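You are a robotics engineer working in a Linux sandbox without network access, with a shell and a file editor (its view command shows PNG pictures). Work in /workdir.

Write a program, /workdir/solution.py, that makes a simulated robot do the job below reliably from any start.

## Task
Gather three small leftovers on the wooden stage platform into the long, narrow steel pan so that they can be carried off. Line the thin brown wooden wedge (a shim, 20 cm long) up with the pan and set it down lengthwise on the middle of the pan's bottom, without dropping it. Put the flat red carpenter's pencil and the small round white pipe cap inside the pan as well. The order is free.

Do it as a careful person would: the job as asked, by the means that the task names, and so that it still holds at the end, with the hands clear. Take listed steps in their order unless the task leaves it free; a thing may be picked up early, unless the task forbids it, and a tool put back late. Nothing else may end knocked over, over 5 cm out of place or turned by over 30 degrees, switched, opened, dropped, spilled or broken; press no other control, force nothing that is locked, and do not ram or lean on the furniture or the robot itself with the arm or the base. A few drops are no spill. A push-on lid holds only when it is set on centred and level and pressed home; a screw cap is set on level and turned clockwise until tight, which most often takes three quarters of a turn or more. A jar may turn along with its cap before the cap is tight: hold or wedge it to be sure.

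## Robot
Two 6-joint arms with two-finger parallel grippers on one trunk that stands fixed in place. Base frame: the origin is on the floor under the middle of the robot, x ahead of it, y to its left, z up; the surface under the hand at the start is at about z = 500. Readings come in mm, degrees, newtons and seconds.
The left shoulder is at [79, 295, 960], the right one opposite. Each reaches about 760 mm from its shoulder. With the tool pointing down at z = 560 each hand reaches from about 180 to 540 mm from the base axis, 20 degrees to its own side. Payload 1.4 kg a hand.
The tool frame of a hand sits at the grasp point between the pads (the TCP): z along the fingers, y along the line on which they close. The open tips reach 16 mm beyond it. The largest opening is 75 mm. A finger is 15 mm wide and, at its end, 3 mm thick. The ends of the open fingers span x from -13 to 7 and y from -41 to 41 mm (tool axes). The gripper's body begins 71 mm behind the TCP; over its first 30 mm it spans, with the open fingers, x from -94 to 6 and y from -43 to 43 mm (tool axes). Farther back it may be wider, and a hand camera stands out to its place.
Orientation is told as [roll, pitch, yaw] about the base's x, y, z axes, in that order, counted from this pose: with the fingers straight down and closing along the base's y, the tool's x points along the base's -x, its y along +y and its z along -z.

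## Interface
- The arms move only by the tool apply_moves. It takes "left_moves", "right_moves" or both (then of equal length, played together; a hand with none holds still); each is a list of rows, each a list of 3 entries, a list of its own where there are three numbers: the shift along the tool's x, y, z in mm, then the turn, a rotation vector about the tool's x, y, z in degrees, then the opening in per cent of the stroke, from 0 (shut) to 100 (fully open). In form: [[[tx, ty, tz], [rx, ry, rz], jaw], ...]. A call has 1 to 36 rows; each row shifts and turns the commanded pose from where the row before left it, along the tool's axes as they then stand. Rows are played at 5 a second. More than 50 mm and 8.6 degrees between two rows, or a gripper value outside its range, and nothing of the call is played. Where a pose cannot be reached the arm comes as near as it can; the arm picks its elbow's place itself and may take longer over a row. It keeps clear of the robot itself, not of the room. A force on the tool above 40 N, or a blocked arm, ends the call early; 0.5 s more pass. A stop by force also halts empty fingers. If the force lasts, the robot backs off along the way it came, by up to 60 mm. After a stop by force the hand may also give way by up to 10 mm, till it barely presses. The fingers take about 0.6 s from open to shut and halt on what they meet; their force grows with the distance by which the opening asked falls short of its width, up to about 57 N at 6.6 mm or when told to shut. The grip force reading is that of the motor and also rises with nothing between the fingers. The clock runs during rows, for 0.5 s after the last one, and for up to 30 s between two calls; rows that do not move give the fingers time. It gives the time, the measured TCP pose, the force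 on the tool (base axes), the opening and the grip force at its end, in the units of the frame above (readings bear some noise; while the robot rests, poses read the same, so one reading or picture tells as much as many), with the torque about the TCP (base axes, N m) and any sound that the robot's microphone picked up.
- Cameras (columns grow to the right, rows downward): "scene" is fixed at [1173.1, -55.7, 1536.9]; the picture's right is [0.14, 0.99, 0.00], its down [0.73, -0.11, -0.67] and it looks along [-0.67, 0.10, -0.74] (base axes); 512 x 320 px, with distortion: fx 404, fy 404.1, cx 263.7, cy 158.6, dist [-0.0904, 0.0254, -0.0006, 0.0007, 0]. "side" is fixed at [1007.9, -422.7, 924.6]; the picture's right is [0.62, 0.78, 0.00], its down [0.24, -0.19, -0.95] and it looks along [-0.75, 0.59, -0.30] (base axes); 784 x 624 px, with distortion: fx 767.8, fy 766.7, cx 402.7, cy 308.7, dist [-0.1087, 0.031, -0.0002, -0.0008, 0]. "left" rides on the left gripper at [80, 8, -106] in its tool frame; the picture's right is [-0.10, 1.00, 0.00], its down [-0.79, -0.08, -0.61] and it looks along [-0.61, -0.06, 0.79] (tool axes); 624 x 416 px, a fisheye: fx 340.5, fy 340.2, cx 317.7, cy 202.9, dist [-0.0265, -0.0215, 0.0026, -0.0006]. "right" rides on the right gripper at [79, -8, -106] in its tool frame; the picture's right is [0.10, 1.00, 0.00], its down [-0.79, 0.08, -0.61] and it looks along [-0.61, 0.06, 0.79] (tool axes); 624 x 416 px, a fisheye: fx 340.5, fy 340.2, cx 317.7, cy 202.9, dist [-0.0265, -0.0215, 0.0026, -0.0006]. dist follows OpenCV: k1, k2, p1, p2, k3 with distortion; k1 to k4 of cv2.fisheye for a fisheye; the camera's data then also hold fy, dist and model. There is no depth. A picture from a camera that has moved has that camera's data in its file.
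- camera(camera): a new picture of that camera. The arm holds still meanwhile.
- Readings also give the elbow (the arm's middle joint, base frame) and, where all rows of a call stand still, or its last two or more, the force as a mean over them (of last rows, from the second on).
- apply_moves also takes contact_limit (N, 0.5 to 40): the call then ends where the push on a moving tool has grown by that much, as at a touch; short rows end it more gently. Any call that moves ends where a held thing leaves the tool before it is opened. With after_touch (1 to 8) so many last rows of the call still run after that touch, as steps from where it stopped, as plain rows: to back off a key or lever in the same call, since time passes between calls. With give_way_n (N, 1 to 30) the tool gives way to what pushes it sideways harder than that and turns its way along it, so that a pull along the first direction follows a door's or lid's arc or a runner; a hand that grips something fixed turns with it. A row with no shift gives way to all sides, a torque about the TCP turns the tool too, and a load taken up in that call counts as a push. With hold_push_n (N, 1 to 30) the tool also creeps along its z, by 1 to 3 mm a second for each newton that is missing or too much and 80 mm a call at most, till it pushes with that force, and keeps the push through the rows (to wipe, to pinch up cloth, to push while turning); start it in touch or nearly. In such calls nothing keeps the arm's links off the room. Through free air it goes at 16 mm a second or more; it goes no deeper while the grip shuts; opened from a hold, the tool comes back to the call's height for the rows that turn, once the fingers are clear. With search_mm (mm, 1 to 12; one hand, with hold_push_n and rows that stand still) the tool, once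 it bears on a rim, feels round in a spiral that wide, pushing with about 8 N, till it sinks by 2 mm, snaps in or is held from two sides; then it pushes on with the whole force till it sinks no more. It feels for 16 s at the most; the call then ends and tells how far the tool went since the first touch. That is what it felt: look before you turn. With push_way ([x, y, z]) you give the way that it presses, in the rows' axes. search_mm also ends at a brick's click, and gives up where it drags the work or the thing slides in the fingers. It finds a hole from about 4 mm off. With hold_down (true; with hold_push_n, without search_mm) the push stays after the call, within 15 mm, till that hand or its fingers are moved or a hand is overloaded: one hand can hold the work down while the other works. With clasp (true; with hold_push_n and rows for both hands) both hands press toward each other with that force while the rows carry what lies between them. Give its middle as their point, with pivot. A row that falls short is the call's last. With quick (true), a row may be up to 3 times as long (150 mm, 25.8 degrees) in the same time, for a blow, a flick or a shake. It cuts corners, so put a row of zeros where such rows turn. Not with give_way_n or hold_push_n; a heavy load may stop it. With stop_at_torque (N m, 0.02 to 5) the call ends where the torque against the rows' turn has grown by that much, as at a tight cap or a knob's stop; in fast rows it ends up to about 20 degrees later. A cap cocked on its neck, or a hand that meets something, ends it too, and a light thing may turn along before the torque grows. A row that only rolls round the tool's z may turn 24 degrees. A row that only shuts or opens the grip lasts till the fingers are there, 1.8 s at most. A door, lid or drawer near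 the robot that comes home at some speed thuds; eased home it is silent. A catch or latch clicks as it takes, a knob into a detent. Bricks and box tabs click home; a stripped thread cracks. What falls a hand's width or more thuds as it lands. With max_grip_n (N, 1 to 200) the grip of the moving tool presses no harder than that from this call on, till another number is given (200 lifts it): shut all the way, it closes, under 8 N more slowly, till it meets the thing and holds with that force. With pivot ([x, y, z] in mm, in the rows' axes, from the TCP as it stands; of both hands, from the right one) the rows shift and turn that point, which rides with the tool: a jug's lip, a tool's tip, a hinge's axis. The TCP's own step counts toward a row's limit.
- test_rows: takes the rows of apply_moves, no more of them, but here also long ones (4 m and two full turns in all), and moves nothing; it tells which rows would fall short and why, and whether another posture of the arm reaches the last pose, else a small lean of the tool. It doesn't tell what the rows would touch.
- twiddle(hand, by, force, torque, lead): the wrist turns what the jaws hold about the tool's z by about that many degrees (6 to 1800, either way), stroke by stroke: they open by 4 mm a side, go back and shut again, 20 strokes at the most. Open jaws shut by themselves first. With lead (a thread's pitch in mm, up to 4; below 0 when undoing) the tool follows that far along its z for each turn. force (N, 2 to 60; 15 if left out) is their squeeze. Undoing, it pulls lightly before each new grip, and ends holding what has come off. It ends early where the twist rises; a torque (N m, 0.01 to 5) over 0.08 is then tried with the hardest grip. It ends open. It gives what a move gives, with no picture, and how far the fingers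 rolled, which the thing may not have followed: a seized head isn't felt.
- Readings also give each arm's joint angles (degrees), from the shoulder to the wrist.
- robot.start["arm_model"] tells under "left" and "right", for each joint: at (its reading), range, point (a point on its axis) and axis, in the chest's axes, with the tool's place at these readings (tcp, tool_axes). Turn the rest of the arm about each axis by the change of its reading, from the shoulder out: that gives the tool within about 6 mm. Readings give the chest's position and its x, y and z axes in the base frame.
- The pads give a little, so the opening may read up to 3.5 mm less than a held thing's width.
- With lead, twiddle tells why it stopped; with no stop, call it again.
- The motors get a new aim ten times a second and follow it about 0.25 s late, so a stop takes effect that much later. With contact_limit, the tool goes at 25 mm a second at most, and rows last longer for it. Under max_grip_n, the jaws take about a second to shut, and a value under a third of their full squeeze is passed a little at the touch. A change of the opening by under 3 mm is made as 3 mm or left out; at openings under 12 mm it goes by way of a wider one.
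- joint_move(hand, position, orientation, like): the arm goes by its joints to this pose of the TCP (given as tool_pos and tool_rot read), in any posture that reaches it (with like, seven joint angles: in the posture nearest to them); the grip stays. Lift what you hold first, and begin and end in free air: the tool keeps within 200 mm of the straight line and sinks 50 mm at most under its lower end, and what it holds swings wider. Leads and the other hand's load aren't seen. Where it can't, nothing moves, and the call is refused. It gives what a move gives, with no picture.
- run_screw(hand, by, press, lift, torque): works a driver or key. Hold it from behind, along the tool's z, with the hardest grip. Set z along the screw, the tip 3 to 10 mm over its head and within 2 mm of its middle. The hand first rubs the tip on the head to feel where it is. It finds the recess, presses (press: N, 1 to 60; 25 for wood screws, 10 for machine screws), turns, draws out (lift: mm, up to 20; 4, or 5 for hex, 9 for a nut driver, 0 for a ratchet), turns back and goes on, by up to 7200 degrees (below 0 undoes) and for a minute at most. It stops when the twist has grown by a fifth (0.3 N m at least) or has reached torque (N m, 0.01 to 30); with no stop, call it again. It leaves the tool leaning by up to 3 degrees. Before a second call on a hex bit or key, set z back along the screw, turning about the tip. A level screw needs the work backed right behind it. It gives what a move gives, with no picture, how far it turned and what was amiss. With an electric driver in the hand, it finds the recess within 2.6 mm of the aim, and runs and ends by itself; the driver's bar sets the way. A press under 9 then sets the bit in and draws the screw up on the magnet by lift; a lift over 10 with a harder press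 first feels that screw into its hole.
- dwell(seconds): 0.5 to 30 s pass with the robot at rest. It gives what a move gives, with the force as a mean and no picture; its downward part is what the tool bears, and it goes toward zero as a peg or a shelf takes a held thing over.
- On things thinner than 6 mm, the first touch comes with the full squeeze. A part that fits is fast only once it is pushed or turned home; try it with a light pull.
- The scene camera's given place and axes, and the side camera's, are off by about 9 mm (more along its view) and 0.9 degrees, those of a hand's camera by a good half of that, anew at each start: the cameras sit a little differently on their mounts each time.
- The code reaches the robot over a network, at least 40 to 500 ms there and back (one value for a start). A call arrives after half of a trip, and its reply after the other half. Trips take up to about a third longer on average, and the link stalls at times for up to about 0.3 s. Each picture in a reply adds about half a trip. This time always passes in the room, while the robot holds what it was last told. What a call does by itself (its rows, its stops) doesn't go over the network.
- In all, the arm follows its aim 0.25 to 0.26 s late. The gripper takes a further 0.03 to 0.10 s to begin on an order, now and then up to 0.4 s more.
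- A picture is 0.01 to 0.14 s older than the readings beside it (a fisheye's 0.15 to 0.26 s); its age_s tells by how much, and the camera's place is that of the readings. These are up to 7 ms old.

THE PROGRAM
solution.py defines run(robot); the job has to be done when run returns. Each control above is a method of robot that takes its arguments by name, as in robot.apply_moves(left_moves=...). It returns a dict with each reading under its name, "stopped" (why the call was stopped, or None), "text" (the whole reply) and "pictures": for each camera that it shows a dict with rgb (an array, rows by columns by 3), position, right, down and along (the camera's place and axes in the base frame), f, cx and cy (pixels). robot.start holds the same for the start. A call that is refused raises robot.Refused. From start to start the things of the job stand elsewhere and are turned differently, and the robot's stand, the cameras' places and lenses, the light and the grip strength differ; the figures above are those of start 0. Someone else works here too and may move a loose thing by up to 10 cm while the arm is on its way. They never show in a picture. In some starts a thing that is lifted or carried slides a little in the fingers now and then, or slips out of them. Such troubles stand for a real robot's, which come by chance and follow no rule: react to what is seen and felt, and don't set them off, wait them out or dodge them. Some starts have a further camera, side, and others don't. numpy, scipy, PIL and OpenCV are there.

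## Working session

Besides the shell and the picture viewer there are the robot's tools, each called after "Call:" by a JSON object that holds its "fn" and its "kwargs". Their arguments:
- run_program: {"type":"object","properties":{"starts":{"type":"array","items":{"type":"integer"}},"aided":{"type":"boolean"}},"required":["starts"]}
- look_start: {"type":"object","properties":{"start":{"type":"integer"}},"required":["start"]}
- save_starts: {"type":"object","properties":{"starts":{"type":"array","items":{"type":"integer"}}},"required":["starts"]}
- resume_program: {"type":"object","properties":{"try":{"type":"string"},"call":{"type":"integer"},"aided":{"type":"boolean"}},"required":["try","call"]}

Start 0 reads:
time_s: 0.0
left_tool_pos: [419.9, 197.3, 819.4]
left_tool_rot: [0.3, -0.3, -0.1]
left_force: [-1.1, 0.0, 0.5]
left_ft_torque: [-0.03, 0.02, -0.02]
left_opening: 75.0
left_gripper_force: 0.0
left_joint angles: [14.4, 39.0, 0.0, 89.4, 51.4, 90.4, 14.4]
left_elbow: [240.1, 252.9, 1165.1]
right_tool_pos: [384.0, -90.8, 858.5]
right_tool_rot: [0.6, -0.2, 0.1]
right_force: [0.0, 0.1, 0.1]
right_ft_torque: [-0.03, -0.03, 0.01]
right_opening: 75.0
right_gripper_force: 0.1
right_joint angles: [29.4, 37.2, 0.0, 82.9, 59.4, 89.5, 29.3]
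right_elbow: [216.1, -211.9, 1169.6]
chest position: [0.1, 0.1, 959.9]
chest axes: [[1.0, -0.0004, 0.0], [0.0004, 1.0, 0.0], [0.0, 0.0, 1.0]]
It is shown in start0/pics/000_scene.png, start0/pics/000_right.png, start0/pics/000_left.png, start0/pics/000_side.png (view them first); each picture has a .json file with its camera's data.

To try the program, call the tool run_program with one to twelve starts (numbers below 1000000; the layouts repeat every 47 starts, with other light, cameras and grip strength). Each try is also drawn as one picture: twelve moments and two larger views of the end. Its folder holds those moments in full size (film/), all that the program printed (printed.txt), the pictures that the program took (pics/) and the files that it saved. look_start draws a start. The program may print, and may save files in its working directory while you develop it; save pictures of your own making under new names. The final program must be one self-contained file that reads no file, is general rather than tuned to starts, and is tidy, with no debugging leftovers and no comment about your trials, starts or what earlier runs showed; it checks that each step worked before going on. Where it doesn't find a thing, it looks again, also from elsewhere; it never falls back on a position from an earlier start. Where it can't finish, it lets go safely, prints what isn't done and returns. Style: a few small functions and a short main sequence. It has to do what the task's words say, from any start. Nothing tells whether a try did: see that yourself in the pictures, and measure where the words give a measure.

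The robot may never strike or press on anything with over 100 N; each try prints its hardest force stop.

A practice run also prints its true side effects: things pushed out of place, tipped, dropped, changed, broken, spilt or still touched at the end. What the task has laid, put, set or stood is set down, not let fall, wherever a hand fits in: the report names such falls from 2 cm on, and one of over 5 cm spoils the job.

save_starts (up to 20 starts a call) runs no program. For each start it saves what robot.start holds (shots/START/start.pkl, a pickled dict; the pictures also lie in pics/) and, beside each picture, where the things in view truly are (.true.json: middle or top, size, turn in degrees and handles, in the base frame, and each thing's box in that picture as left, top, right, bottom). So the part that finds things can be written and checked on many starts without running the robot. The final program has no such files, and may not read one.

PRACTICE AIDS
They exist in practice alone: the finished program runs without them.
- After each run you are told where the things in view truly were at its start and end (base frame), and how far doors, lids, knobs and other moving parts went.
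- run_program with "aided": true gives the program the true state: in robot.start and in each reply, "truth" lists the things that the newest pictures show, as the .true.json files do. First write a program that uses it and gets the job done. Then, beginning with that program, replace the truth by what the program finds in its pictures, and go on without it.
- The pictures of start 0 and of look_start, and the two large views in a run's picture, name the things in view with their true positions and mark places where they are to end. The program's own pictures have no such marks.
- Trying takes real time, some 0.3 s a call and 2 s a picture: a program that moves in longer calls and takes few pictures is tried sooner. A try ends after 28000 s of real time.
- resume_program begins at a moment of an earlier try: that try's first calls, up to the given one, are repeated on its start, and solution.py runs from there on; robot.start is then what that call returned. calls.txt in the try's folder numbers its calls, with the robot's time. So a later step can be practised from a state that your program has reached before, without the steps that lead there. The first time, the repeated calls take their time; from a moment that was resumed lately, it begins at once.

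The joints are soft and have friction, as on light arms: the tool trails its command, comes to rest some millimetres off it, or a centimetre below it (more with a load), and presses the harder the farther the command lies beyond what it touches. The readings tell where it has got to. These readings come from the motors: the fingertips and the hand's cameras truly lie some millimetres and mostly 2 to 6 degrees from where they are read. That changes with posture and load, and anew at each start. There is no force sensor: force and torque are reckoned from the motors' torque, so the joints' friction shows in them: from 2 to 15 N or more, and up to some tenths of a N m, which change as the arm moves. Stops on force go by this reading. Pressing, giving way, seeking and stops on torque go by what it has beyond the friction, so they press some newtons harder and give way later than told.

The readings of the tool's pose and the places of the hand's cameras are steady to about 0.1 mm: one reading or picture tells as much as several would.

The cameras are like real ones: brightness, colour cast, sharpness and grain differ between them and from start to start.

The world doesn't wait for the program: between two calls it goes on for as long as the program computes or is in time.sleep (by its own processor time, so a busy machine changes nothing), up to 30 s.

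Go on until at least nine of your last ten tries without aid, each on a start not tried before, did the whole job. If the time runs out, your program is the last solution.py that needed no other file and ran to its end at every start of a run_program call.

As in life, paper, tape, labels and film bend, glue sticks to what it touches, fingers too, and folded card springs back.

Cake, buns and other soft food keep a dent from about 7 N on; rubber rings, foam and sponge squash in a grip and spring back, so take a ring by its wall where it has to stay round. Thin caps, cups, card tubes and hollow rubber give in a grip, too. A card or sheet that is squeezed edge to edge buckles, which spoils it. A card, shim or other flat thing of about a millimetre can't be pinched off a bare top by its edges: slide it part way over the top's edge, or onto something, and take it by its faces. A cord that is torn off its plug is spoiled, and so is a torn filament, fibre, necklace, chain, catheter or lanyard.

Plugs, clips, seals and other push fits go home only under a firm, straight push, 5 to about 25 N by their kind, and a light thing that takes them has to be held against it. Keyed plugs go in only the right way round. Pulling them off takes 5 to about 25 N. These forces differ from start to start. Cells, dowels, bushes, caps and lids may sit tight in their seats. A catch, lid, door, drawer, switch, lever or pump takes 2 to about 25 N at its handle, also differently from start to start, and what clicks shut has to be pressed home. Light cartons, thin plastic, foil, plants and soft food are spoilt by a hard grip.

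```bash
cd /workdir; ls -laR . | head -60; nproc; free -g; python3 -c "import numpy, scipy, cv2, PIL; print(numpy.__version__, scipy.__version__, cv2.__version__, PIL.__version__)"; cat start0/pics/*.json
```

```text
.:
total 16
drwxr-xr-x  4 agent agent 4096 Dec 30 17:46 .
drwxr-xr-x 22 root  root  4096 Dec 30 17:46 ..
drwxr-xr-x  2 agent agent 4096 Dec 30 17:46 pics
drwxr-xr-x  3 agent agent 4096 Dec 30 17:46 start0

./pics:
total 8
drwxr-xr-x 2 agent agent 4096 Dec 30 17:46 .
drwxr-xr-x 4 agent agent 4096 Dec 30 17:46 ..

./start0:
total 12
drwxr-xr-x 3 agent agent 4096 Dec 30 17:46 .
drwxr-xr-x 4 agent agent 4096 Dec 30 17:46 ..
drwxr-xr-x 2 agent agent 4096 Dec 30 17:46 pics

./start0/pics:
total 1704
drwxr-xr-x 2 agent agent   4096 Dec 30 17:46 .
drwxr-xr-x 3 agent agent   4096 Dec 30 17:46 ..
-rw-r--r-- 1 agent agent    272 Jan  1  1970 000_left.json
-rw-r--r-- 1 agent agent 394518 Jan  1  1970 000_left.png
-rw-r--r-- 1 agent agent    271 Jan  1  1970 000_right.json
-rw-r--r-- 1 agent agent 418207 Jan  1  1970 000_right.png
-rw-r--r-- 1 agent agent    274 Jan  1  1970 000_scene.json
-rw-r--r-- 1 agent agent 272074 Jan  1  1970 000_scene.png
-rw-r--r-- 1 agent agent    274 Jan  1  1970 000_side.json
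-rw-r--r-- 1 agent agent 625532 Jan  1  1970 000_side.png
2
               total        used        free      shared  buff/cache   available
Mem:               3           0           3           0           0           3
Swap:              0           0           0
2.3.5 1.16.1 4.12.0 12.3.0
{"position": [339.5, 204.6, 925.7], "right": [0.0988, 0.9951, 0.006], "down": [0.783, -0.0815, 0.6166], "along": [0.6141, -0.0562, -0.7872], "f": 340.5, "cx": 317.7, "cy": 202.9, "fy": 340.2, "dist": [-0.0265, -0.0215, 0.0026, -0.0006], "model": "fisheye", "age_s": 0.176}{"position": [303.6, -100.6, 964.6], "right": [-0.0999, 0.995, 0.0096], "down": [0.7848, 0.0728, 0.6156], "along": [0.6117, 0.069, -0.788], "f": 340.5, "cx": 317.7, "cy": 202.9, "fy": 340.2, "dist": [-0.0265, -0.0215, 0.0026, -0.0006], "model": "fisheye", "age_s": 0.253}{"position": [1173.1, -55.7, 1536.9], "right": [0.143, 0.9897, 0.0], "down": [0.7322, -0.1058, -0.6728], "along": [-0.6659, 0.0962, -0.7398], "f": 404.0, "cx": 263.7, "cy": 158.6, "fy": 404.1, "dist": [-0.0904, 0.0254, -0.0006, 0.0007, 0], "model": "radial", "age_s": 0.122}{"position": [1007.9, -422.7, 924.6], "right": [0.6228, 0.7824, 0.0], "down": [0.2352, -0.1872, -0.9538], "along": [-0.7462, 0.594, -0.3006], "f": 767.8, "cx": 402.7, "cy": 308.7, "fy": 766.7, "dist": [-0.1087, 0.031, -0.0002, -0.0008, 0], "model": "radial", "age_s": 0.111}
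```

View /workdir/start0/pics/000_scene.png

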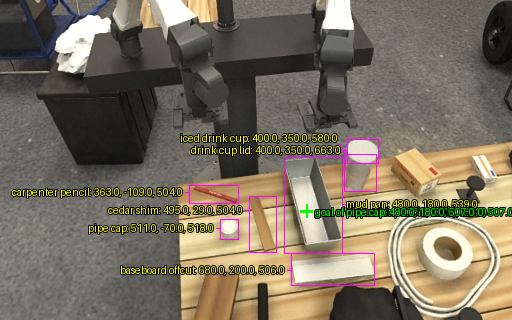

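View /workdir/start0/pics/000_right.png

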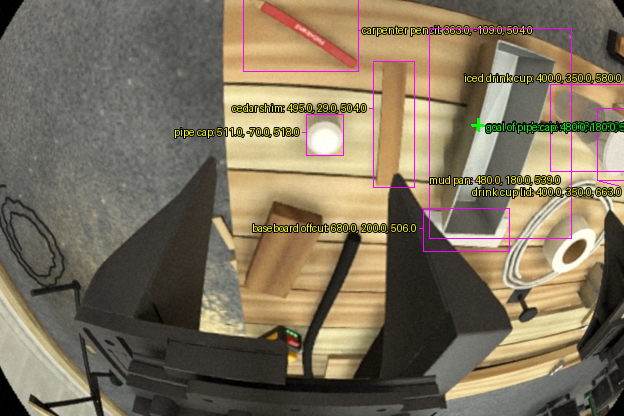

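View /workdir/start0/pics/000_left.png

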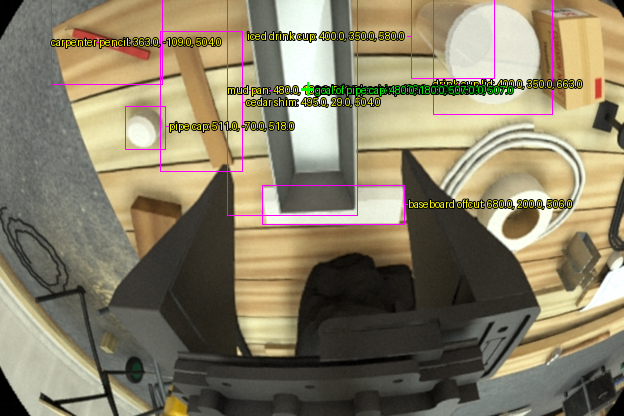

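View /workdir/start0/pics/000_side.png

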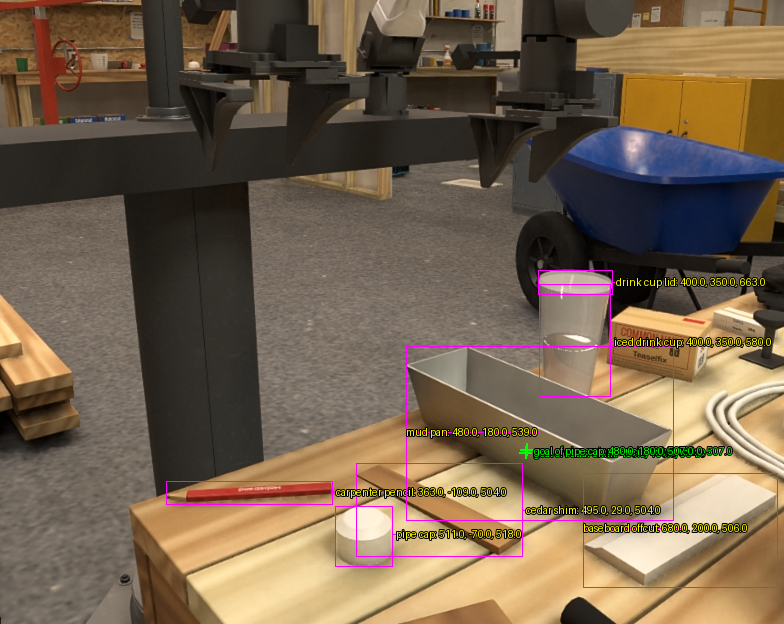

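Call:
{"fn": "save_starts", "kwargs": {"starts": [0,1,2,3,4,5,6,7,8,9,10,11,12,13,14,15,16,17,18,19]}}

```text
shots/0: start.pkl, pics/000_scene.true.json, pics/000_right.true.json, pics/000_left.true.json, pics/000_side.true.json
shots/1: start.pkl, pics/000_scene.true.json, pics/000_right.true.json, pics/000_left.true.json, pics/000_side.true.json
shots/2: start.pkl, pics/000_scene.true.json, pics/000_right.true.json, pics/000_left.true.json, pics/000_side.true.json
shots/3: start.pkl, pics/000_scene.true.json, pics/000_right.true.json, pics/000_left.true.json, pics/000_side.true.json
shots/4: start.pkl, pics/000_scene.true.json, pics/000_right.true.json, pics/000_left.true.json, pics/000_side.true.json
shots/5: start.pkl, pics/000_scene.true.json, pics/000_right.true.json, pics/000_left.true.json, pics/000_side.true.json
shots/6: start.pkl, pics/000_scene.true.json, pics/000_right.true.json, pics/000_left.true.json, pics/000_side.true.json
shots/7: start.pkl, pics/000_scene.true.json, pics/000_right.true.json, pics/000_left.true.json, pics/000_side.true.json
shots/8: start.pkl, pics/000_scene.true.json, pics/000_right.true.json, pics/000_left.true.json, pics/000_side.true.json
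shots/9: start.pkl, pics/000_scene.true.json, pics/000_right.true.json, pics/000_left.true.json, pics/000_side.true.json
shots/10: start.pkl, pics/000_scene.true.json, pics/000_right.true.json, pics/000_left.true.json, pics/000_side.true.json
shots/11: start.pkl, pics/000_scene.true.json, pics/000_right.true.json, pics/000_left.true.json, pics/000_side.true.json
shots/12: start.pkl, pics/000_scene.true.json, pics/000_right.true.json, pics/000_left.true.json, pics/000_side.true.json
shots/13: start.pkl, pics/000_scene.true.json, pics/000_right.true.json, pics/000_left.true.json, pics/000_side.true.json
shots/14: start.pkl, pics/000_scene.true.json, pics/000_right.true.json, pics/000_left.true.json, pics/000_side.true.json
shots/15: start.pkl, pics/000_scene.true.json, pics/000_right.true.json, pics/000_left.true.json, pics/000_side.true.json
shots/16: start.pkl, pics/000_scene.true.json, pics/000_right.true.json, pics/000_left.true.json, pics/000_side.true.json
shots/17: start.pkl, pics/000_scene.true.json, pics/000_right.true.json, pics/000_left.true.json, pics/000_side.true.json
shots/18: start.pkl, pics/000_scene.true.json, pics/000_right.true.json, pics/000_left.true.json, pics/000_side.true.json
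shots/19: start.pkl, pics/000_scene.true.json, pics/000_right.true.json, pics/000_left.true.json, pics/000_side.true.json
```

```bash
cd /workdir; ls -R shots/0 shots/1; cat shots/0/pics/000_scene.true.json; echo; python3 -c "
import pickle, numpy as np
d=pickle.load(open('shots/0/start.pkl','rb'))
def show(d,ind=0):
    for k,v in d.items():
        if isinstance(v,dict):
            print(' '*ind,k,':'); show(v,ind+2)
        elif isinstance(v,np.ndarray) and v.size>20: print(' '*ind,k,v.shape,v.dtype)
        else: print(' '*ind,k,repr(v))
show(d)
"
```

```text
shots/0:
pics
start.pkl

shots/0/pics:
000_left.json
000_left.png
000_left.true.json
000_right.json
000_right.png
000_right.true.json
000_scene.json
000_scene.png
000_scene.true.json
000_side.json
000_side.png
000_side.true.json

shots/1:
pics
start.pkl

shots/1/pics:
000_left.json
000_left.png
000_left.true.json
000_right.json
000_right.png
000_right.true.json
000_scene.json
000_scene.png
000_scene.true.json
000_side.json
000_side.png
000_side.true.json
{"time_s": 0.0, "things": [{"name": "cedar shim", "centre": [495.0, 29.0, 504.0], "size": [200.0, 34.0, 9.0], "yaw": 6.0, "tilt": 0, "foot_top_z": [500.0, 509.0], "box": [249, 196, 276, 252]}, {"name": "mud pan", "top": [480.0, 180.0, 504.0], "size": [272.0, 67.0], "yaw": 180.0}, {"name": "carpenter pencil", "centre": [363.0, -109.0, 504.0], "size": [168.0, 14.0, 8.0], "yaw": -121.0, "tilt": 0, "foot_top_z": [500.0, 507.0], "box": [189, 185, 238, 203]}, {"name": "mud pan", "centre": [480.0, 180.0, 539.0], "size": [310.0, 105.0, 78.0], "yaw": 180.0, "tilt": 0, "foot_top_z": [500.0, 578.0], "box": [284, 157, 342, 253]}, {"name": "pipe cap", "centre": [511.0, -70.0, 518.0], "size": [52.0, 52.0, 36.0], "yaw": -171.0, "tilt": 0, "foot_top_z": [500.0, 536.0], "box":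 [220, 219, 238, 239]}, {"name": "drink cup lid", "centre": [400.0, 350.0, 663.0], "size": [96.0, 96.0, 6.0], "yaw": 160.0, "tilt": 0, "foot_top_z": [660.0, 666.0], "box": [347, 139, 378, 163]}, {"name": "iced drink cup", "centre": [400.0, 350.0, 580.0], "size": [92.0, 90.0, 160.0], "yaw": 160.0, "tilt": 0, "foot_top_z": [500.0, 660.0], "box": [344, 154, 376, 191]}, {"name": "baseboard offcut", "centre": [680.0, 200.0, 506.0], "size": [70.0, 220.0, 13.0], "yaw": 177.0, "tilt": 0, "foot_top_z": [500.0, 513.0], "box": [291, 253, 374, 285]}]}
 stopped None
 text 'time_s: 0.0\nleft_tool_pos: [419.9, 197.3, 819.4]\nleft_tool_rot: [0.3, -0.3, -0.1]\nleft_force: [-1.1, 0.0, 0.5]\nleft_ft_torque: [-0.03, 0.02, -0.02]\nleft_opening: 75.0\nleft_gripper_force: 0.0\nleft_joint angles: [14.4, 39.0, 0.0, 89.4, 51.4, 90.4, 14.4]\nleft_elbow: [240.1, 252.9, 1165.1]\nright_tool_pos: [384.0, -90.8, 858.5]\nright_tool_rot: [0.6, -0.2, 0.1]\nright_force: [0.0, 0.1, 0.1]\nright_ft_torque: [-0.03, -0.03, 0.01]\nright_opening: 75.0\nright_gripper_force: 0.1\nright_joint angles: [29.4, 37.2, 0.0, 82.9, 59.4, 89.5, 29.3]\nright_elbow: [216.1, -211.9, 1169.6]\nchest position: [0.1, 0.1, 959.9]\nchest axes: [[1.0, -0.0004, 0.0], [0.0004, 1.0, 0.0], [0.0, 0.0, 1.0]]'
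 time_s 0.0
 left_tool_pos [419.9, 197.3, 819.4]
 left_tool_rot [0.3, -0.3, -0.1]
 left_force [-1.1, 0.0, 0.5]
 left_ft_torque [-0.03, 0.02, -0.02]
 left_opening 75.0
 left_gripper_force 0.0
 left_joint angles [14.4, 39.0, 0.0, 89.4, 51.4, 90.4, 14.4]
 left_elbow [240.1, 252.9, 1165.1]
 right_tool_pos [384.0, -90.8, 858.5]
 right_tool_rot [0.6, -0.2, 0.1]
 right_force [0.0, 0.1, 0.1]
 right_ft_torque [-0.03, -0.03, 0.01]
 right_opening 75.0
 right_gripper_force 0.1
 right_joint angles [29.4, 37.2, 0.0, 82.9, 59.4, 89.5, 29.3]
 right_elbow [216.1, -211.9, 1169.6]
 chest position [0.1, 0.1, 959.9]
 chest axes [[1.0, -0.0004, 0.0], [0.0004, 1.0, 0.0], [0.0, 0.0, 1.0]]
 pictures :
   scene :
     position array([1173.1,  -55.7, 1536.9])
     right array([0.143 , 0.9897, 0.    ])
     down array([ 0.7322, -0.1058, -0.6728])
     along array([-0.6659,  0.0962, -0.7398])
     f 404.0
     cx 263.7
     cy 158.6
     fy 404.1
     dist array([-0.0904,  0.0254, -0.0006,  0.0007,  0.    ])
     model 'radial'
     age_s 0.122
     rgb (320, 512, 3) uint8
   right :
     position array([ 303.6, -100.6,  964.6])
     right array([-0.0999,  0.995 ,  0.0096])
     down array([0.7848, 0.0728, 0.6156])
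     along array([ 0.6117,  0.069 , -0.788 ])
     f 340.5
     cx 317.7
     cy 202.9
     fy 340.2
     dist array([-0.0265, -0.0215,  0.0026, -0.0006])
     model 'fisheye'
     age_s 0.253
     rgb (416, 624, 3) uint8
   left :
     position array([339.5, 204.6, 925.7])
     right array([0.0988, 0.9951, 0.006 ])
     down array([ 0.783 , -0.0815,  0.6166])
     along array([ 0.6141, -0.0562, -0.7872])
     f 340.5
     cx 317.7
     cy 202.9
     fy 340.2
     dist array([-0.0265, -0.0215,  0.0026, -0.0006])
     model 'fisheye'
     age_s 0.176
     rgb (416, 624, 3) uint8
   side :
     position array([1007.9, -422.7,  924.6])
     right array([0.6228, 0.7824, 0.    ])
     down array([ 0.2352, -0.1872, -0.9538])
     along array([-0.7462,  0.594 , -0.3006])
     f 767.8
     cx 402.7
     cy 308.7
     fy 766.7
     dist array([-0.1087,  0.031 , -0.0002, -0.0008,  0.    ])
     model 'radial'
     age_s 0.111
     rgb (624, 784, 3) uint8
 arm_model :
   left :
     at [14.42, 39.04, 0.0, 89.37, 51.38, 90.41, 14.37]
     range [[-148.0, 173.0], [-88.0, 118.0], [0.0, 0.0], [2.0, 175.0], [-88.0, 88.0], [2.0, 178.0], [-118.0, 118.0]]
     point [[60.0, 300.0, -40.9], [79.4, 295.0, 0.0], [79.4, 295.0, 0.0], [240.4, 253.6, 205.1], [462.4, 196.5, 99.9], [501.0, 186.6, 26.0], [462.9, 196.6, -9.4]]
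     axis [[0.0, 0.0, -1.0], [0.2491, 0.9685, 0.0], [0.0, 0.0, 0.0], [0.2491, 0.9685, 0.0], [0.2491, 0.9685, 0.0], [0.9685, -0.2491, 0.0038], [-0.0055, -0.006, 1.0]]
     slides [False, False, False, False, False, False, False]
     tcp [419.6, 197.5, -140.6]
     tool_axes [[-1.0, 0.001, -0.0055], [0.001, 1.0, 0.0061], [0.0055, 0.006, -1.0]]
   right :
     at [29.43, 37.22, 0.0, 82.95, 59.4, 89.54, 29.28]
     range [[-148.0, 173.0], [-88.0, 118.0], [0.0, 0.0], [2.0, 175.0], [-88.0, 88.0], [2.0, 178.0], [-118.0, 118.0]]
     point [[60.0, -300.0, -40.9], [77.4, -290.2, 0.0], [77.4, -290.2, 0.0], [216.5, -211.7, 210.2], [427.2, -92.8, 139.0], [462.1, -73.1, 65.3], [427.8, -92.2, 29.7]]
     axis [[0.0, 0.0, 1.0], [-0.4913, 0.871, 0.0], [0.0, 0.0, 0.0], [-0.4913, 0.871, 0.0], [-0.4913, 0.871, 0.0], [-0.8709, -0.4913, -0.0077], [0.0027, 0.0108, -0.9999]]
     slides [False, False, False, False, False, False, False]
     tcp [384.2, -90.9, -101.4]
     tool_axes [[-1.0, -0.0026, -0.0028], [-0.0026, 0.9999, 0.0108], [0.0027, 0.0108, -0.9999]]
```

Call:
{"fn": "save_starts", "kwargs": {"starts": [20,21,22,23,24,25,26,27,28,29,30,31,32,33,34,35,36,37,38,39]}}

```text
shots/20: start.pkl, pics/000_scene.true.json, pics/000_right.true.json, pics/000_left.true.json, pics/000_side.true.json
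shots/21: start.pkl, pics/000_scene.true.json, pics/000_right.true.json, pics/000_left.true.json, pics/000_side.true.json
shots/22: start.pkl, pics/000_scene.true.json, pics/000_right.true.json, pics/000_left.true.json, pics/000_side.true.json
shots/23: start.pkl, pics/000_scene.true.json, pics/000_right.true.json, pics/000_left.true.json, pics/000_side.true.json
shots/24: start.pkl, pics/000_scene.true.json, pics/000_right.true.json, pics/000_left.true.json, pics/000_side.true.json
shots/25: start.pkl, pics/000_scene.true.json, pics/000_right.true.json, pics/000_left.true.json, pics/000_side.true.json
shots/26: start.pkl, pics/000_scene.true.json, pics/000_right.true.json, pics/000_left.true.json, pics/000_side.true.json
shots/27: start.pkl, pics/000_scene.true.json, pics/000_right.true.json, pics/000_left.true.json, pics/000_side.true.json
shots/28: start.pkl, pics/000_scene.true.json, pics/000_right.true.json, pics/000_left.true.json, pics/000_side.true.json
shots/29: start.pkl, pics/000_scene.true.json, pics/000_right.true.json, pics/000_left.true.json, pics/000_side.true.json
shots/30: start.pkl, pics/000_scene.true.json, pics/000_right.true.json, pics/000_left.true.json, pics/000_side.true.json
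shots/31: start.pkl, pics/000_scene.true.json, pics/000_right.true.json, pics/000_left.true.json, pics/000_side.true.json
shots/32: start.pkl, pics/000_scene.true.json, pics/000_right.true.json, pics/000_left.true.json, pics/000_side.true.json
shots/33: start.pkl, pics/000_scene.true.json, pics/000_right.true.json, pics/000_left.true.json, pics/000_side.true.json
shots/34: start.pkl, pics/000_scene.true.json, pics/000_right.true.json, pics/000_left.true.json, pics/000_side.true.json
shots/35: start.pkl, pics/000_scene.true.json, pics/000_right.true.json, pics/000_left.true.json, pics/000_side.true.json
shots/36: start.pkl, pics/000_scene.true.json, pics/000_right.true.json, pics/000_left.true.json, pics/000_side.true.json
shots/37: start.pkl, pics/000_scene.true.json, pics/000_right.true.json, pics/000_left.true.json, pics/000_side.true.json
shots/38: start.pkl, pics/000_scene.true.json, pics/000_right.true.json, pics/000_left.true.json, pics/000_side.true.json
shots/39: start.pkl, pics/000_scene.true.json, pics/000_right.true.json, pics/000_left.true.json, pics/000_side.true.json
```

```bash
cd /workdir; ls shots | wc -l; cat > tab.py <<'E'
import json,glob,pickle,sys,os
import numpy as np
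for s in sorted(map(int,os.listdir('shots'))):
    T={}
    for f in glob.glob(f'shots/{s}/pics/*.true.json'):
        for t in json.load(open(f))['things']:
            if 'centre' in t: T[t['name']]=t
    d=pickle.load(open(f'shots/{s}/start.pkl','rb'))
    print(s, list(d['pictures']), 'L',d['left_tool_pos'],'R',d['right_tool_pos'], 'chest', d['chest position'])
    for n in sorted(T):
        t=T[n]; print('    ',n,t['centre'],t['size'],t['yaw'],t['tilt'],t['foot_top_z'])
E
python3 tab.py | head -170
```

```text
40
0 ['scene', 'right', 'left', 'side'] L [419.9, 197.3, 819.4] R [384.0, -90.8, 858.5] chest [0.1, 0.1, 959.9]
     baseboard offcut [680.0, 200.0, 506.0] [70.0, 220.0, 13.0] 177.0 0 [500.0, 513.0]
     carpenter pencil [363.0, -109.0, 504.0] [168.0, 14.0, 8.0] -121.0 0 [500.0, 507.0]
     cedar shim [495.0, 29.0, 504.0] [200.0, 34.0, 9.0] 6.0 0 [500.0, 509.0]
     drink cup lid [400.0, 350.0, 663.0] [96.0, 96.0, 6.0] 160.0 0 [660.0, 666.0]
     iced drink cup [400.0, 350.0, 580.0] [92.0, 90.0, 160.0] 160.0 0 [500.0, 660.0]
     mud pan [480.0, 180.0, 539.0] [310.0, 105.0, 78.0] 180.0 0 [500.0, 578.0]
     pipe cap [511.0, -70.0, 518.0] [52.0, 52.0, 36.0] -171.0 0 [500.0, 536.0]
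1 ['scene', 'right', 'left', 'side'] L [371.5, 135.7, 836.4] R [344.5, -194.5, 869.6] chest [-0.1, 0.1, 959.9]
     carpenter pencil [430.0, -178.0, 504.0] [168.0, 14.0, 8.0] -137.0 0 [500.0, 507.0]
     cedar shim [574.0, -6.0, 504.0] [200.0, 34.0, 9.0] -6.0 0 [500.0, 509.0]
     drink cup lid [450.0, 300.0, 663.0] [96.0, 96.0, 6.0] 160.0 0 [660.0, 666.0]
     iced drink cup [450.0, 300.0, 580.0] [92.0, 90.0, 160.0] 160.0 0 [500.0, 660.0]
     mud pan [519.0, 112.0, 539.0] [310.0, 105.0, 78.0] -3.0 0 [500.0, 578.0]
     pipe cap [606.0, -153.0, 518.0] [52.0, 52.0, 36.0] -139.0 0 [500.0, 536.0]
2 ['scene', 'right', 'left', 'side'] L [381.5, 263.8, 861.7] R [375.7, -120.7, 887.4] chest [0.2, -0.2, 960.0]
     carpenter pencil [476.0, -167.0, 504.0] [168.0, 14.0, 8.0] 168.0 0 [500.0, 507.0]
     cedar shim [352.0, -4.0, 504.0] [200.0, 34.0, 9.0] -101.0 0 [500.0, 509.0]
     drink cup lid [400.0, 350.0, 663.0] [96.0, 96.0, 6.0] 160.0 0 [660.0, 666.0]
     iced drink cup [400.0, 350.0, 580.0] [92.0, 90.0, 160.0] 160.0 0 [500.0, 660.0]
     mud pan [443.0, 195.0, 539.0] [310.0, 105.0, 78.0] -173.0 0 [500.0, 578.0]
     nail box [410.0, 550.0, 535.0] [130.0, 85.0, 70.0] -163.0 0 [500.0, 570.0]
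     pipe cap [593.0, 71.0, 518.0] [52.0, 52.0, 36.0] -78.0 0 [500.0, 536.0]
3 ['scene', 'right', 'left', 'side'] L [378.3, 115.0, 830.9] R [344.7, -192.8, 861.8] chest [0.1, -0.0, 960.0]
     baseboard offcut [630.0, 150.0, 506.0] [70.0, 220.0, 13.0] 177.0 0 [500.0, 513.0]
     carpenter pencil [403.0, -191.0, 504.0] [168.0, 14.0, 8.0] 132.0 0 [500.0, 507.0]
     cedar shim [469.0, -12.0, 504.0] [200.0, 34.0, 9.0] -6.0 0 [500.0, 509.0]
     drink cup lid [350.0, 300.0, 663.0] [96.0, 96.0, 6.0] 160.0 0 [660.0, 666.0]
     iced drink cup [350.0, 300.0, 580.0] [92.0, 90.0, 160.0] 160.0 0 [500.0, 660.0]
     mud pan [430.0, 130.0, 539.0] [310.0, 105.0, 78.0] 180.0 0 [500.0, 578.0]
     pipe cap [540.0, -108.0, 518.0] [52.0, 52.0, 36.0] 77.0 0 [500.0, 536.0]
4 ['scene', 'right', 'left', 'side'] L [431.4, 158.0, 831.1] R [363.9, -157.9, 849.6] chest [0.0, -0.0, 960.0]
     baseboard offcut [730.0, 200.0, 506.0] [70.0, 220.0, 13.0] 177.0 0 [500.0, 513.0]
     carpenter pencil [383.0, -144.0, 504.0] [168.0, 14.0, 8.0] 75.0 0 [500.0, 507.0]
     cedar shim [445.0, 28.0, 504.0] [200.0, 34.0, 9.0] -177.0 0 [500.0, 509.0]
     drink cup lid [450.0, 350.0, 663.0] [96.0, 96.0, 6.0] 160.0 0 [660.0, 666.0]
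     iced drink cup [450.0, 350.0, 580.0] [92.0, 90.0, 160.0] 160.0 0 [500.0, 660.0]
     mud pan [459.0, 155.0, 539.0] [310.0, 105.0, 78.0] -10.0 0 [500.0, 578.0]
     pipe cap [499.0, -85.0, 518.0] [52.0, 52.0, 36.0] 90.0 0 [500.0, 536.0]
5 ['scene', 'right', 'left', 'side'] L [367.0, 280.4, 811.0] R [385.0, -87.4, 857.0] chest [-0.1, 0.1, 960.1]
     baseboard offcut [630.0, 250.0, 506.0] [70.0, 220.0, 13.0] 177.0 0 [500.0, 513.0]
     carpenter pencil [472.0, -118.0, 504.0] [168.0, 14.0, 8.0] 38.0 0 [500.0, 507.0]
     cedar shim [404.0, 110.0, 504.0] [200.0, 34.0, 9.0] 171.0 0 [500.0, 509.0]
     drink cup lid [350.0, 400.0, 663.0] [96.0, 96.0, 6.0] 160.0 0 [660.0, 666.0]
     iced drink cup [350.0, 400.0, 580.0] [92.0, 90.0, 160.0] 160.0 0 [500.0, 660.0]
     mud pan [378.0, 227.0, 539.0] [310.0, 105.0, 78.0] 178.0 0 [500.0, 578.0]
     nail box [360.0, 600.0, 535.0] [130.0, 85.0, 70.0] -163.0 0 [500.0, 570.0]
     pipe cap [600.0, 42.0, 518.0] [52.0, 52.0, 36.0] -126.0 0 [500.0, 536.0]
6 ['scene', 'right', 'left', 'side'] L [337.1, 208.5, 883.7] R [324.9, -70.0, 878.0] chest [-0.1, -0.2, 960.3]
     carpenter pencil [471.0, -49.0, 504.0] [168.0, 14.0, 8.0] -128.0 0 [500.0, 507.0]
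     cedar shim [532.0, 78.0, 504.0] [200.0, 34.0, 9.0] -171.0 0 [500.0, 509.0]
     drink cup lid [400.0, 400.0, 663.0] [96.0, 96.0, 6.0] 160.0 0 [660.0, 666.0]
     iced drink cup [400.0, 400.0, 580.0] [92.0, 90.0, 160.0] 160.0 0 [500.0, 660.0]
     mud pan [429.0, 215.0, 539.0] [310.0, 105.0, 78.0] -2.0 0 [500.0, 578.0]
     pipe cap [593.0, -24.0, 518.0] [52.0, 52.0, 36.0] -168.0 0 [500.0, 536.0]
7 ['scene', 'right', 'left', 'side'] L [377.9, 118.3, 872.4] R [439.7, -209.4, 814.7] chest [-0.1, -0.1, 960.1]
     carpenter pencil [585.0, -220.0, 504.0] [168.0, 14.0, 8.0] 159.0 0 [500.0, 507.0]
     cedar shim [499.0, -68.0, 504.0] [200.0, 34.0, 9.0] -76.0 0 [500.0, 509.0]
     drink cup lid [450.0, 300.0, 663.0] [96.0, 96.0, 6.0] 160.0 0 [660.0, 666.0]
     iced drink cup [450.0, 300.0, 580.0] [92.0, 90.0, 160.0] 160.0 0 [500.0, 660.0]
     mud pan [530.0, 130.0, 539.0] [310.0, 105.0, 78.0] 180.0 0 [500.0, 578.0]
     pipe cap [586.0, -3.0, 518.0] [52.0, 52.0, 36.0] -178.0 0 [500.0, 536.0]
8 ['scene', 'right', 'left', 'side'] L [338.7, 206.6, 804.1] R [373.8, -127.4, 893.8] chest [0.1, 0.0, 960.1]
     carpenter pencil [577.0, -56.0, 504.0] [168.0, 14.0, 8.0] -164.0 0 [500.0, 507.0]
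     cedar shim [379.0, 11.0, 504.0] [200.0, 34.0, 9.0] -84.0 0 [500.0, 509.0]
     drink cup lid [450.0, 350.0, 663.0] [96.0, 96.0, 6.0] 160.0 0 [660.0, 666.0]
     iced drink cup [450.0, 350.0, 580.0] [92.0, 90.0, 160.0] 160.0 0 [500.0, 660.0]
     mud pan [530.0, 180.0, 539.0] [310.0, 105.0, 78.0] 180.0 0 [500.0, 578.0]
     pipe cap [620.0, -176.0, 518.0] [52.0, 52.0, 36.0] -136.0 0 [500.0, 536.0]
9 ['scene', 'right', 'left', 'side'] L [417.0, 276.7, 796.9] R [386.9, -83.8, 844.2] chest [-0.1, -0.1, 960.1]
     baseboard offcut [630.0, 200.0, 506.0] [70.0, 220.0, 13.0] 177.0 0 [500.0, 513.0]Traceback (most recent call last):
  File "/workdir/tab.py", line 11, in <module>
    t=T[n]; print('    ',n,t['centre'],t['size'],t['yaw'],t['tilt'],t['foot_top_z'])
                                       ~^^^^^^^^
KeyError: 'size'
```

```bash
cd /workdir; cat > tab.py <<'E'
import json,glob,pickle,sys,os
import numpy as np
def truth(s):
    T={}
    for f in glob.glob(f'shots/{s}/pics/*.true.json'):
        for t in json.load(open(f))['things']:
            if 'centre' in t and ('size' in t or t['name'] not in T): T[t['name']]=t
    return T
if __name__=='__main__':
  names=set()
  for s in sorted(map(int,os.listdir('shots'))):
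    T=truth(s)
    d=pickle.load(open(f'shots/{s}/start.pkl','rb'))
    o=f"{s:2d} {'S' if 'side' in d['pictures'] else '-'} "
    for n in ['mud pan','cedar shim','carpenter pencil','pipe cap','iced drink cup']:
        t=T.get(n)
        o+= f"| {n[:3]} {t['centre'][0]:4.0f} {t['centre'][1]:4.0f} {t['centre'][2]:3.0f} y{t.get('yaw',0):4.0f} " if t else '| none '
    print(o)
    for n,t in T.items(): names.add((n,str(t.get('size'))))
  for n in sorted(names): print(n)
E
python3 tab.py
```

```text
 0 S | mud  480  180 539 y 180 | ced  495   29 504 y   6 | car  363 -109 504 y-121 | pip  511  -70 518 y-171 | ice  400  350 580 y 160 
 1 S | mud  519  112 539 y  -3 | ced  574   -6 504 y  -6 | car  430 -178 504 y-137 | pip  606 -153 518 y-139 | ice  450  300 580 y 160 
 2 S | mud  443  195 539 y-173 | ced  352   -4 504 y-101 | car  476 -167 504 y 168 | pip  593   71 518 y -78 | ice  400  350 580 y 160 
 3 S | mud  430  130 539 y 180 | ced  469  -12 504 y  -6 | car  403 -191 504 y 132 | pip  540 -108 518 y  77 | ice  350  300 580 y 160 
 4 S | mud  459  155 539 y -10 | ced  445   28 504 y-177 | car  383 -144 504 y  75 | pip  499  -85 518 y  90 | ice  450  350 580 y 160 
 5 S | mud  378  227 539 y 178 | ced  404  110 504 y 171 | car  472 -118 504 y  38 | pip  600   42 518 y-126 | ice  350  400 580 y 160 
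 6 S | mud  429  215 539 y  -2 | ced  532   78 504 y-171 | car  471  -49 504 y-128 | pip  593  -24 518 y-168 | ice  400  400 580 y 160 
 7 S | mud  530  130 539 y 180 | ced  499  -68 504 y -76 | car  585 -220 504 y 159 | pip  586   -3 518 y-178 | ice  450  300 580 y 160 
 8 S | mud  530  180 539 y 180 | ced  379   11 504 y -84 | car  577  -56 504 y-164 | pip  620 -176 518 y-136 | ice  450  350 580 y 160 
 9 S | mud  361  176 539 y -15 | ced  421   25 504 y 175 | car  337 -104 504 y -27 | pip  469  -87 518 y-149 | ice  350  350 580 y 160 
10 S | mud  419  172 539 y -16 | ced  395   23 504 y-175 | car  345  -99 504 y 122 | pip  473  -75 518 y  86 | ice  400  350 580 y 160 
11 S | mud  530  180 539 y 180 | ced  429  -10 504 y-101 | car  531  -19 504 y  88 | pip  582  -45 518 y  88 | ice  450  350 580 y 160 
12 S | mud  453  163 539 y 170 | ced  440   40 504 y-180 | car  410  -70 504 y -67 | pip  550  -73 518 y-140 | ice  400  350 580 y 160 
13 S | mud  414  168 539 y  19 | ced  421   18 504 y-176 | car  408 -124 504 y 145 | pip  531  -99 518 y -54 | ice  400  350 580 y 160 
14 S | mud  430  230 539 y 180 | ced  333   59 504 y -48 | car  357 -110 504 y -37 | pip  475   81 518 y 123 | ice  350  400 580 y 160 
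15 S | mud  349  139 539 y-178 | ced  356   22 504 y -13 | car  459 -210 504 y  42 | pip  534  -75 518 y 115 | ice  350  300 580 y 160 
16 S | mud  420  119 539 y 180 | ced  497   23 504 y   3 | car  367 -187 504 y -30 | pip  654  -14 518 y 109 | ice  400  300 580 y 160 
17 S | mud  502  146 539 y  -4 | ced  488    2 504 y -14 | car  443 -153 504 y -57 | pip  543 -136 518 y -26 | ice  450  300 580 y 160 
18 S | mud  514  254 539 y-178 | ced  441  117 504 y  22 | car  599  -71 504 y 114 | pip  503  -34 518 y-161 | ice  450  400 580 y 160 
19 S | mud  480  130 539 y 180 | ced  419   18 504 y 175 | car  400 -130 504 y  -5 | pip  636  -36 518 y-175 | ice  400  300 580 y 160 
20 S | mud  450  148 539 y-172 | ced  455   -2 504 y -24 | car  411 -166 504 y-173 | pip  547 -199 518 y -81 | ice  400  300 580 y 160 
21 S | mud  515  235 539 y   3 | ced  441   30 504 y  13 | car  449 -115 504 y -50 | pip  629   15 518 y   6 | ice  450  400 580 y 160 
22 S | mud  476  220 539 y 179 | ced  454   40 504 y-129 | car  477 -160 504 y 167 | pip  667  -14 518 y  87 | ice  450  350 580 y 160 
23 S | mud  450  252 539 y   6 | ced  422   95 504 y -31 | car  461  -97 504 y 100 | pip  644   61 518 y  83 | ice  450  400 580 y 160 
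24 S | mud  480  180 539 y 180 | ced  413   87 504 y   4 | car  388 -146 504 y  24 | pip  546 -162 518 y  48 | ice  400  350 580 y 160 
25 S | mud  530  230 539 y 180 | ced  477  104 504 y  22 | car  487  -22 504 y  16 | pip  674   66 518 y-118 | ice  450  400 580 y 160 
26 S | mud  353  202 539 y 171 | ced  347   -4 504 y 110 | car  498 -168 504 y -31 | pip  504  -29 518 y -93 | ice  350  350 580 y 160 
27 S | mud  530  180 539 y 180 | ced  445    2 504 y 111 | car  594 -159 504 y  -2 | pip  564  -81 518 y 124 | ice  450  350 580 y 160 
28 S | mud  411  167 539 y-168 | ced  440   40 504 y 180 | car  419  -60 504 y -52 | pip  570 -135 518 y  33 | ice  400  350 580 y 160 
29 S | mud  480  180 539 y 180 | ced  472   75 504 y  -3 | car  365 -130 504 y  -6 | pip  596  -45 518 y  -5 | ice  400  350 580 y 160 
30 S | mud  401  169 539 y   8 | ced  495   15 504 y-167 | car  342 -119 504 y -66 | pip  554 -135 518 y -40 | ice  400  350 580 y 160 
31 S | mud  367  243 539 y 167 | ced  420  119 504 y-176 | car  335   -9 504 y-157 | pip  497  -25 518 y -76 | ice  350  400 580 y 160 
32 S | mud  376  141 539 y   3 | ced  326  -29 504 y -13 | car  342 -149 504 y 136 | pip  548    7 518 y 166 | ice  350  350 580 y 160 
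33 S | mud  530  180 539 y 180 | ced  570    1 504 y -78 | car  418  -59 504 y 163 | pip  674   27 518 y-127 | ice  450  350 580 y 160 
34 S | mud  378  188 539 y-180 | ced  354   90 504 y  -2 | car  460  -41 504 y -84 | pip  599   55 518 y-140 | ice  350  400 580 y 160 
35 S | mud  403  157 539 y 168 | ced  466   35 504 y-173 | car  371 -103 504 y -80 | pip  477  -55 518 y  41 | ice  400  350 580 y 160 
36 S | mud  426  176 539 y  -3 | ced  375   15 504 y-158 | car  573 -134 504 y 124 | pip  551   35 518 y 156 | ice  400  350 580 y 160 
37 S | mud  483  167 539 y 175 | ced  549   23 504 y -26 | car  486 -144 504 y   2 | pip  568  -78 518 y -93 | ice  450  350 580 y 160 
38 S | mud  357  250 539 y   5 | ced  338   56 504 y  97 | car  497 -117 504 y-153 | pip  580   43 518 y 142 | ice  350  400 580 y 160 
39 S | mud  472  224 539 y-177 | ced  426   78 504 y  16 | car  503  -83 504 y  73 | pip  625 -127 518 y 111 | ice  450  400 580 y 160 
('baseboard offcut', '[70.0, 220.0, 13.0]')
('building cable', 'None')
('carpenter pencil', '[168.0, 14.0, 8.0]')
('cedar shim', '[200.0, 34.0, 9.0]')
('drink cup lid', '[96.0, 96.0, 6.0]')
('iced drink cup', '[92.0, 90.0, 160.0]')
('joint tape roll', '[136.0, 136.0, 52.0]')
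('lumber offcut', '[200.0, 89.0, 38.0]')
('mud pan', '[310.0, 105.0, 78.0]')
('nail box', '[130.0, 85.0, 70.0]')
('pipe cap', '[52.0, 52.0, 36.0]')
```

Call:
{"fn": "save_starts", "kwargs": {"starts": [40,41,42,43,44,45,46,47,48,49,50,51]}}

```text
shots/40: start.pkl, pics/000_scene.true.json, pics/000_right.true.json, pics/000_left.true.json, pics/000_side.true.json
shots/41: start.pkl, pics/000_scene.true.json, pics/000_right.true.json, pics/000_left.true.json, pics/000_side.true.json
shots/42: start.pkl, pics/000_scene.true.json, pics/000_right.true.json, pics/000_left.true.json, pics/000_side.true.json
shots/43: start.pkl, pics/000_scene.true.json, pics/000_right.true.json, pics/000_left.true.json, pics/000_side.true.json
shots/44: start.pkl, pics/000_scene.true.json, pics/000_right.true.json, pics/000_left.true.json, pics/000_side.true.json
shots/45: start.pkl, pics/000_scene.true.json, pics/000_right.true.json, pics/000_left.true.json, pics/000_side.true.json
shots/46: start.pkl, pics/000_scene.true.json, pics/000_right.true.json, pics/000_left.true.json, pics/000_side.true.json
shots/47: start.pkl, pics/000_scene.true.json, pics/000_right.true.json, pics/000_left.true.json, pics/000_side.true.json
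shots/48: start.pkl, pics/000_scene.true.json, pics/000_right.true.json, pics/000_left.true.json, pics/000_side.true.json
shots/49: start.pkl, pics/000_scene.true.json, pics/000_right.true.json, pics/000_left.true.json, pics/000_side.true.json
shots/50: start.pkl, pics/000_scene.true.json, pics/000_right.true.json, pics/000_left.true.json, pics/000_side.true.json
shots/51: start.pkl, pics/000_scene.true.json, pics/000_right.true.json, pics/000_left.true.json, pics/000_side.true.json
```

```bash
cd /workdir; python3 tab.py | sed -n 41,52p; cat > mont.py <<'E'
import pickle,sys,numpy as np
from PIL import Image, ImageDraw
cam=sys.argv[1]; ss=list(map(int,sys.argv[3:])); n=int(sys.argv[2])
ims=[]
for s in ss:
    d=pickle.load(open(f'shots/{s}/start.pkl','rb'))
    im=Image.fromarray(d['pictures'][cam]['rgb']); ImageDraw.Draw(im).text((3,3),str(s),fill=(255,255,0)); ims.append(im)
w=max(i.width for i in ims);h=max(i.height for i in ims)
M=Image.new('RGB',(w*n,h*((len(ims)+n-1)//n)))
for i,im in enumerate(ims): M.paste(im,(w*(i%n),h*(i//n)))
M.save('/tmp/m.png'); print(M.size)
E
python3 mont.py scene 3 1 2 3 5 7 11 14 15 22 26 33 38
```

```text
40 S | mud  469  172 539 y  -5 | ced  396   46 504 y-178 | car  379 -126 504 y  13 | pip  517  -24 518 y  64 | ice  400  400 580 y 160 
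41 S | mud  428  165 539 y 168 | ced  413  -26 504 y 126 | car  486 -167 504 y  17 | pip  555  -30 518 y-143 | ice  400  350 580 y 160 
42 S | mud  430  230 539 y 180 | ced  389  100 504 y 158 | car  333 -129 504 y 157 | pip  382  -21 518 y-127 | ice  350  400 580 y 160 
43 S | mud  402  106 539 y  -7 | ced  431 -112 504 y  -2 | car  447 -219 504 y-130 | pip  618  -55 518 y 162 | ice  400  300 580 y 160 
44 S | mud  480  230 539 y-180 | ced  428  116 504 y-169 | car  387  -57 504 y 100 | pip  598   -1 518 y  97 | ice  400  400 580 y 160 
45 S | mud  480  130 539 y 180 | ced  381   15 504 y   8 | car  398 -237 504 y-168 | pip  597 -133 518 y -86 | ice  400  300 580 y 160 
46 S | mud  351  163 539 y 173 | ced  344  -25 504 y-147 | car  370 -141 504 y   2 | pip  501  -27 518 y   1 | ice  350  350 580 y 160 
47 S | mud  480  180 539 y 180 | ced  495   29 504 y   6 | car  363 -109 504 y-121 | pip  511  -70 518 y-171 | ice  400  350 580 y 160 
48 S | mud  519  112 539 y  -3 | ced  574   -6 504 y  -6 | car  430 -178 504 y-137 | pip  606 -153 518 y-139 | ice  450  300 580 y 160 
49 S | mud  443  195 539 y-173 | ced  352   -4 504 y-101 | car  476 -167 504 y 168 | pip  593   71 518 y -78 | ice  400  350 580 y 160 
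50 S | mud  430  130 539 y 180 | ced  469  -12 504 y  -6 | car  403 -191 504 y 132 | pip  540 -108 518 y  77 | ice  350  300 580 y 160 
51 S | mud  459  155 539 y -10 | ced  445   28 504 y-177 | car  383 -144 504 y  75 | pip  499  -85 518 y  90 | ice  450  350 580 y 160 
(1536, 1280)
```

View /tmp/m.png

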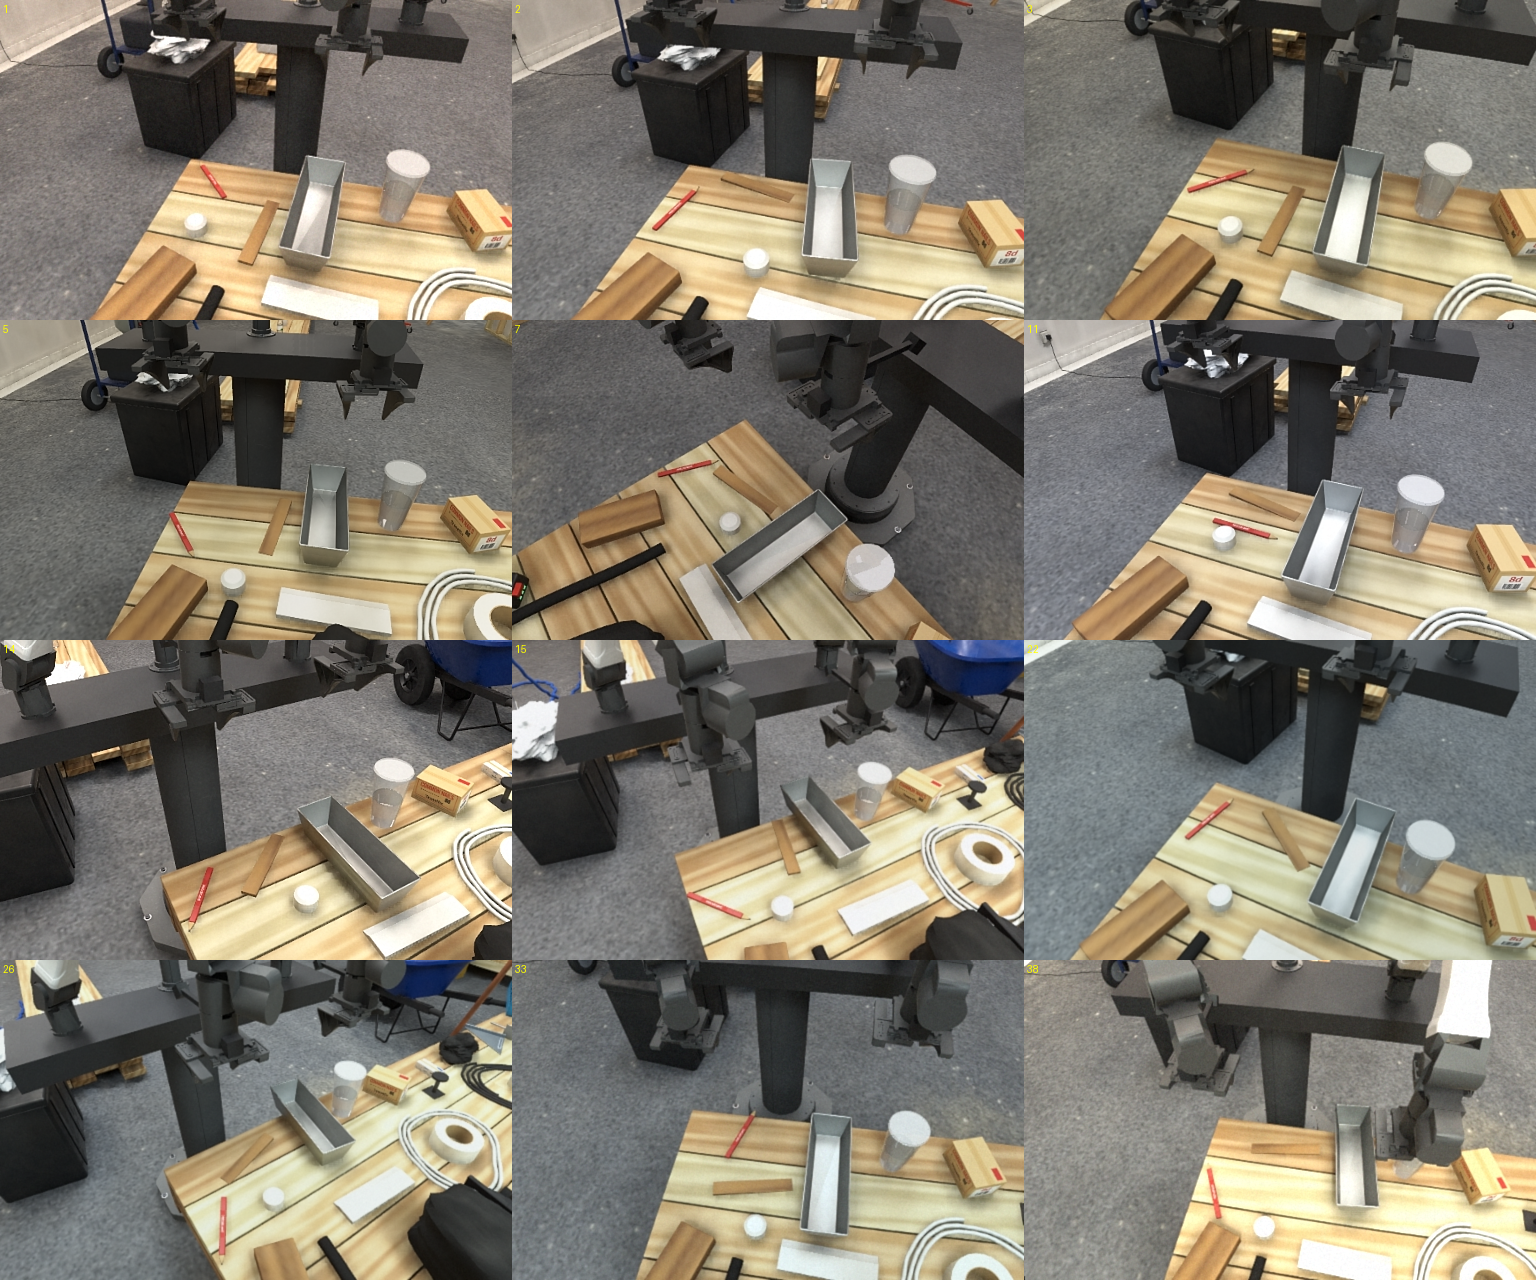

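```bash
cd /workdir; python3 mont.py right 3 1 2 7 11 14 15 22 26 38; cp /tmp/m.png /tmp/m1.png; python3 mont.py side 3 1 2 7 14 26 38;  cp /tmp/m.png /tmp/m2.png
```

```text
(1872, 1248)
(2352, 1248)
```

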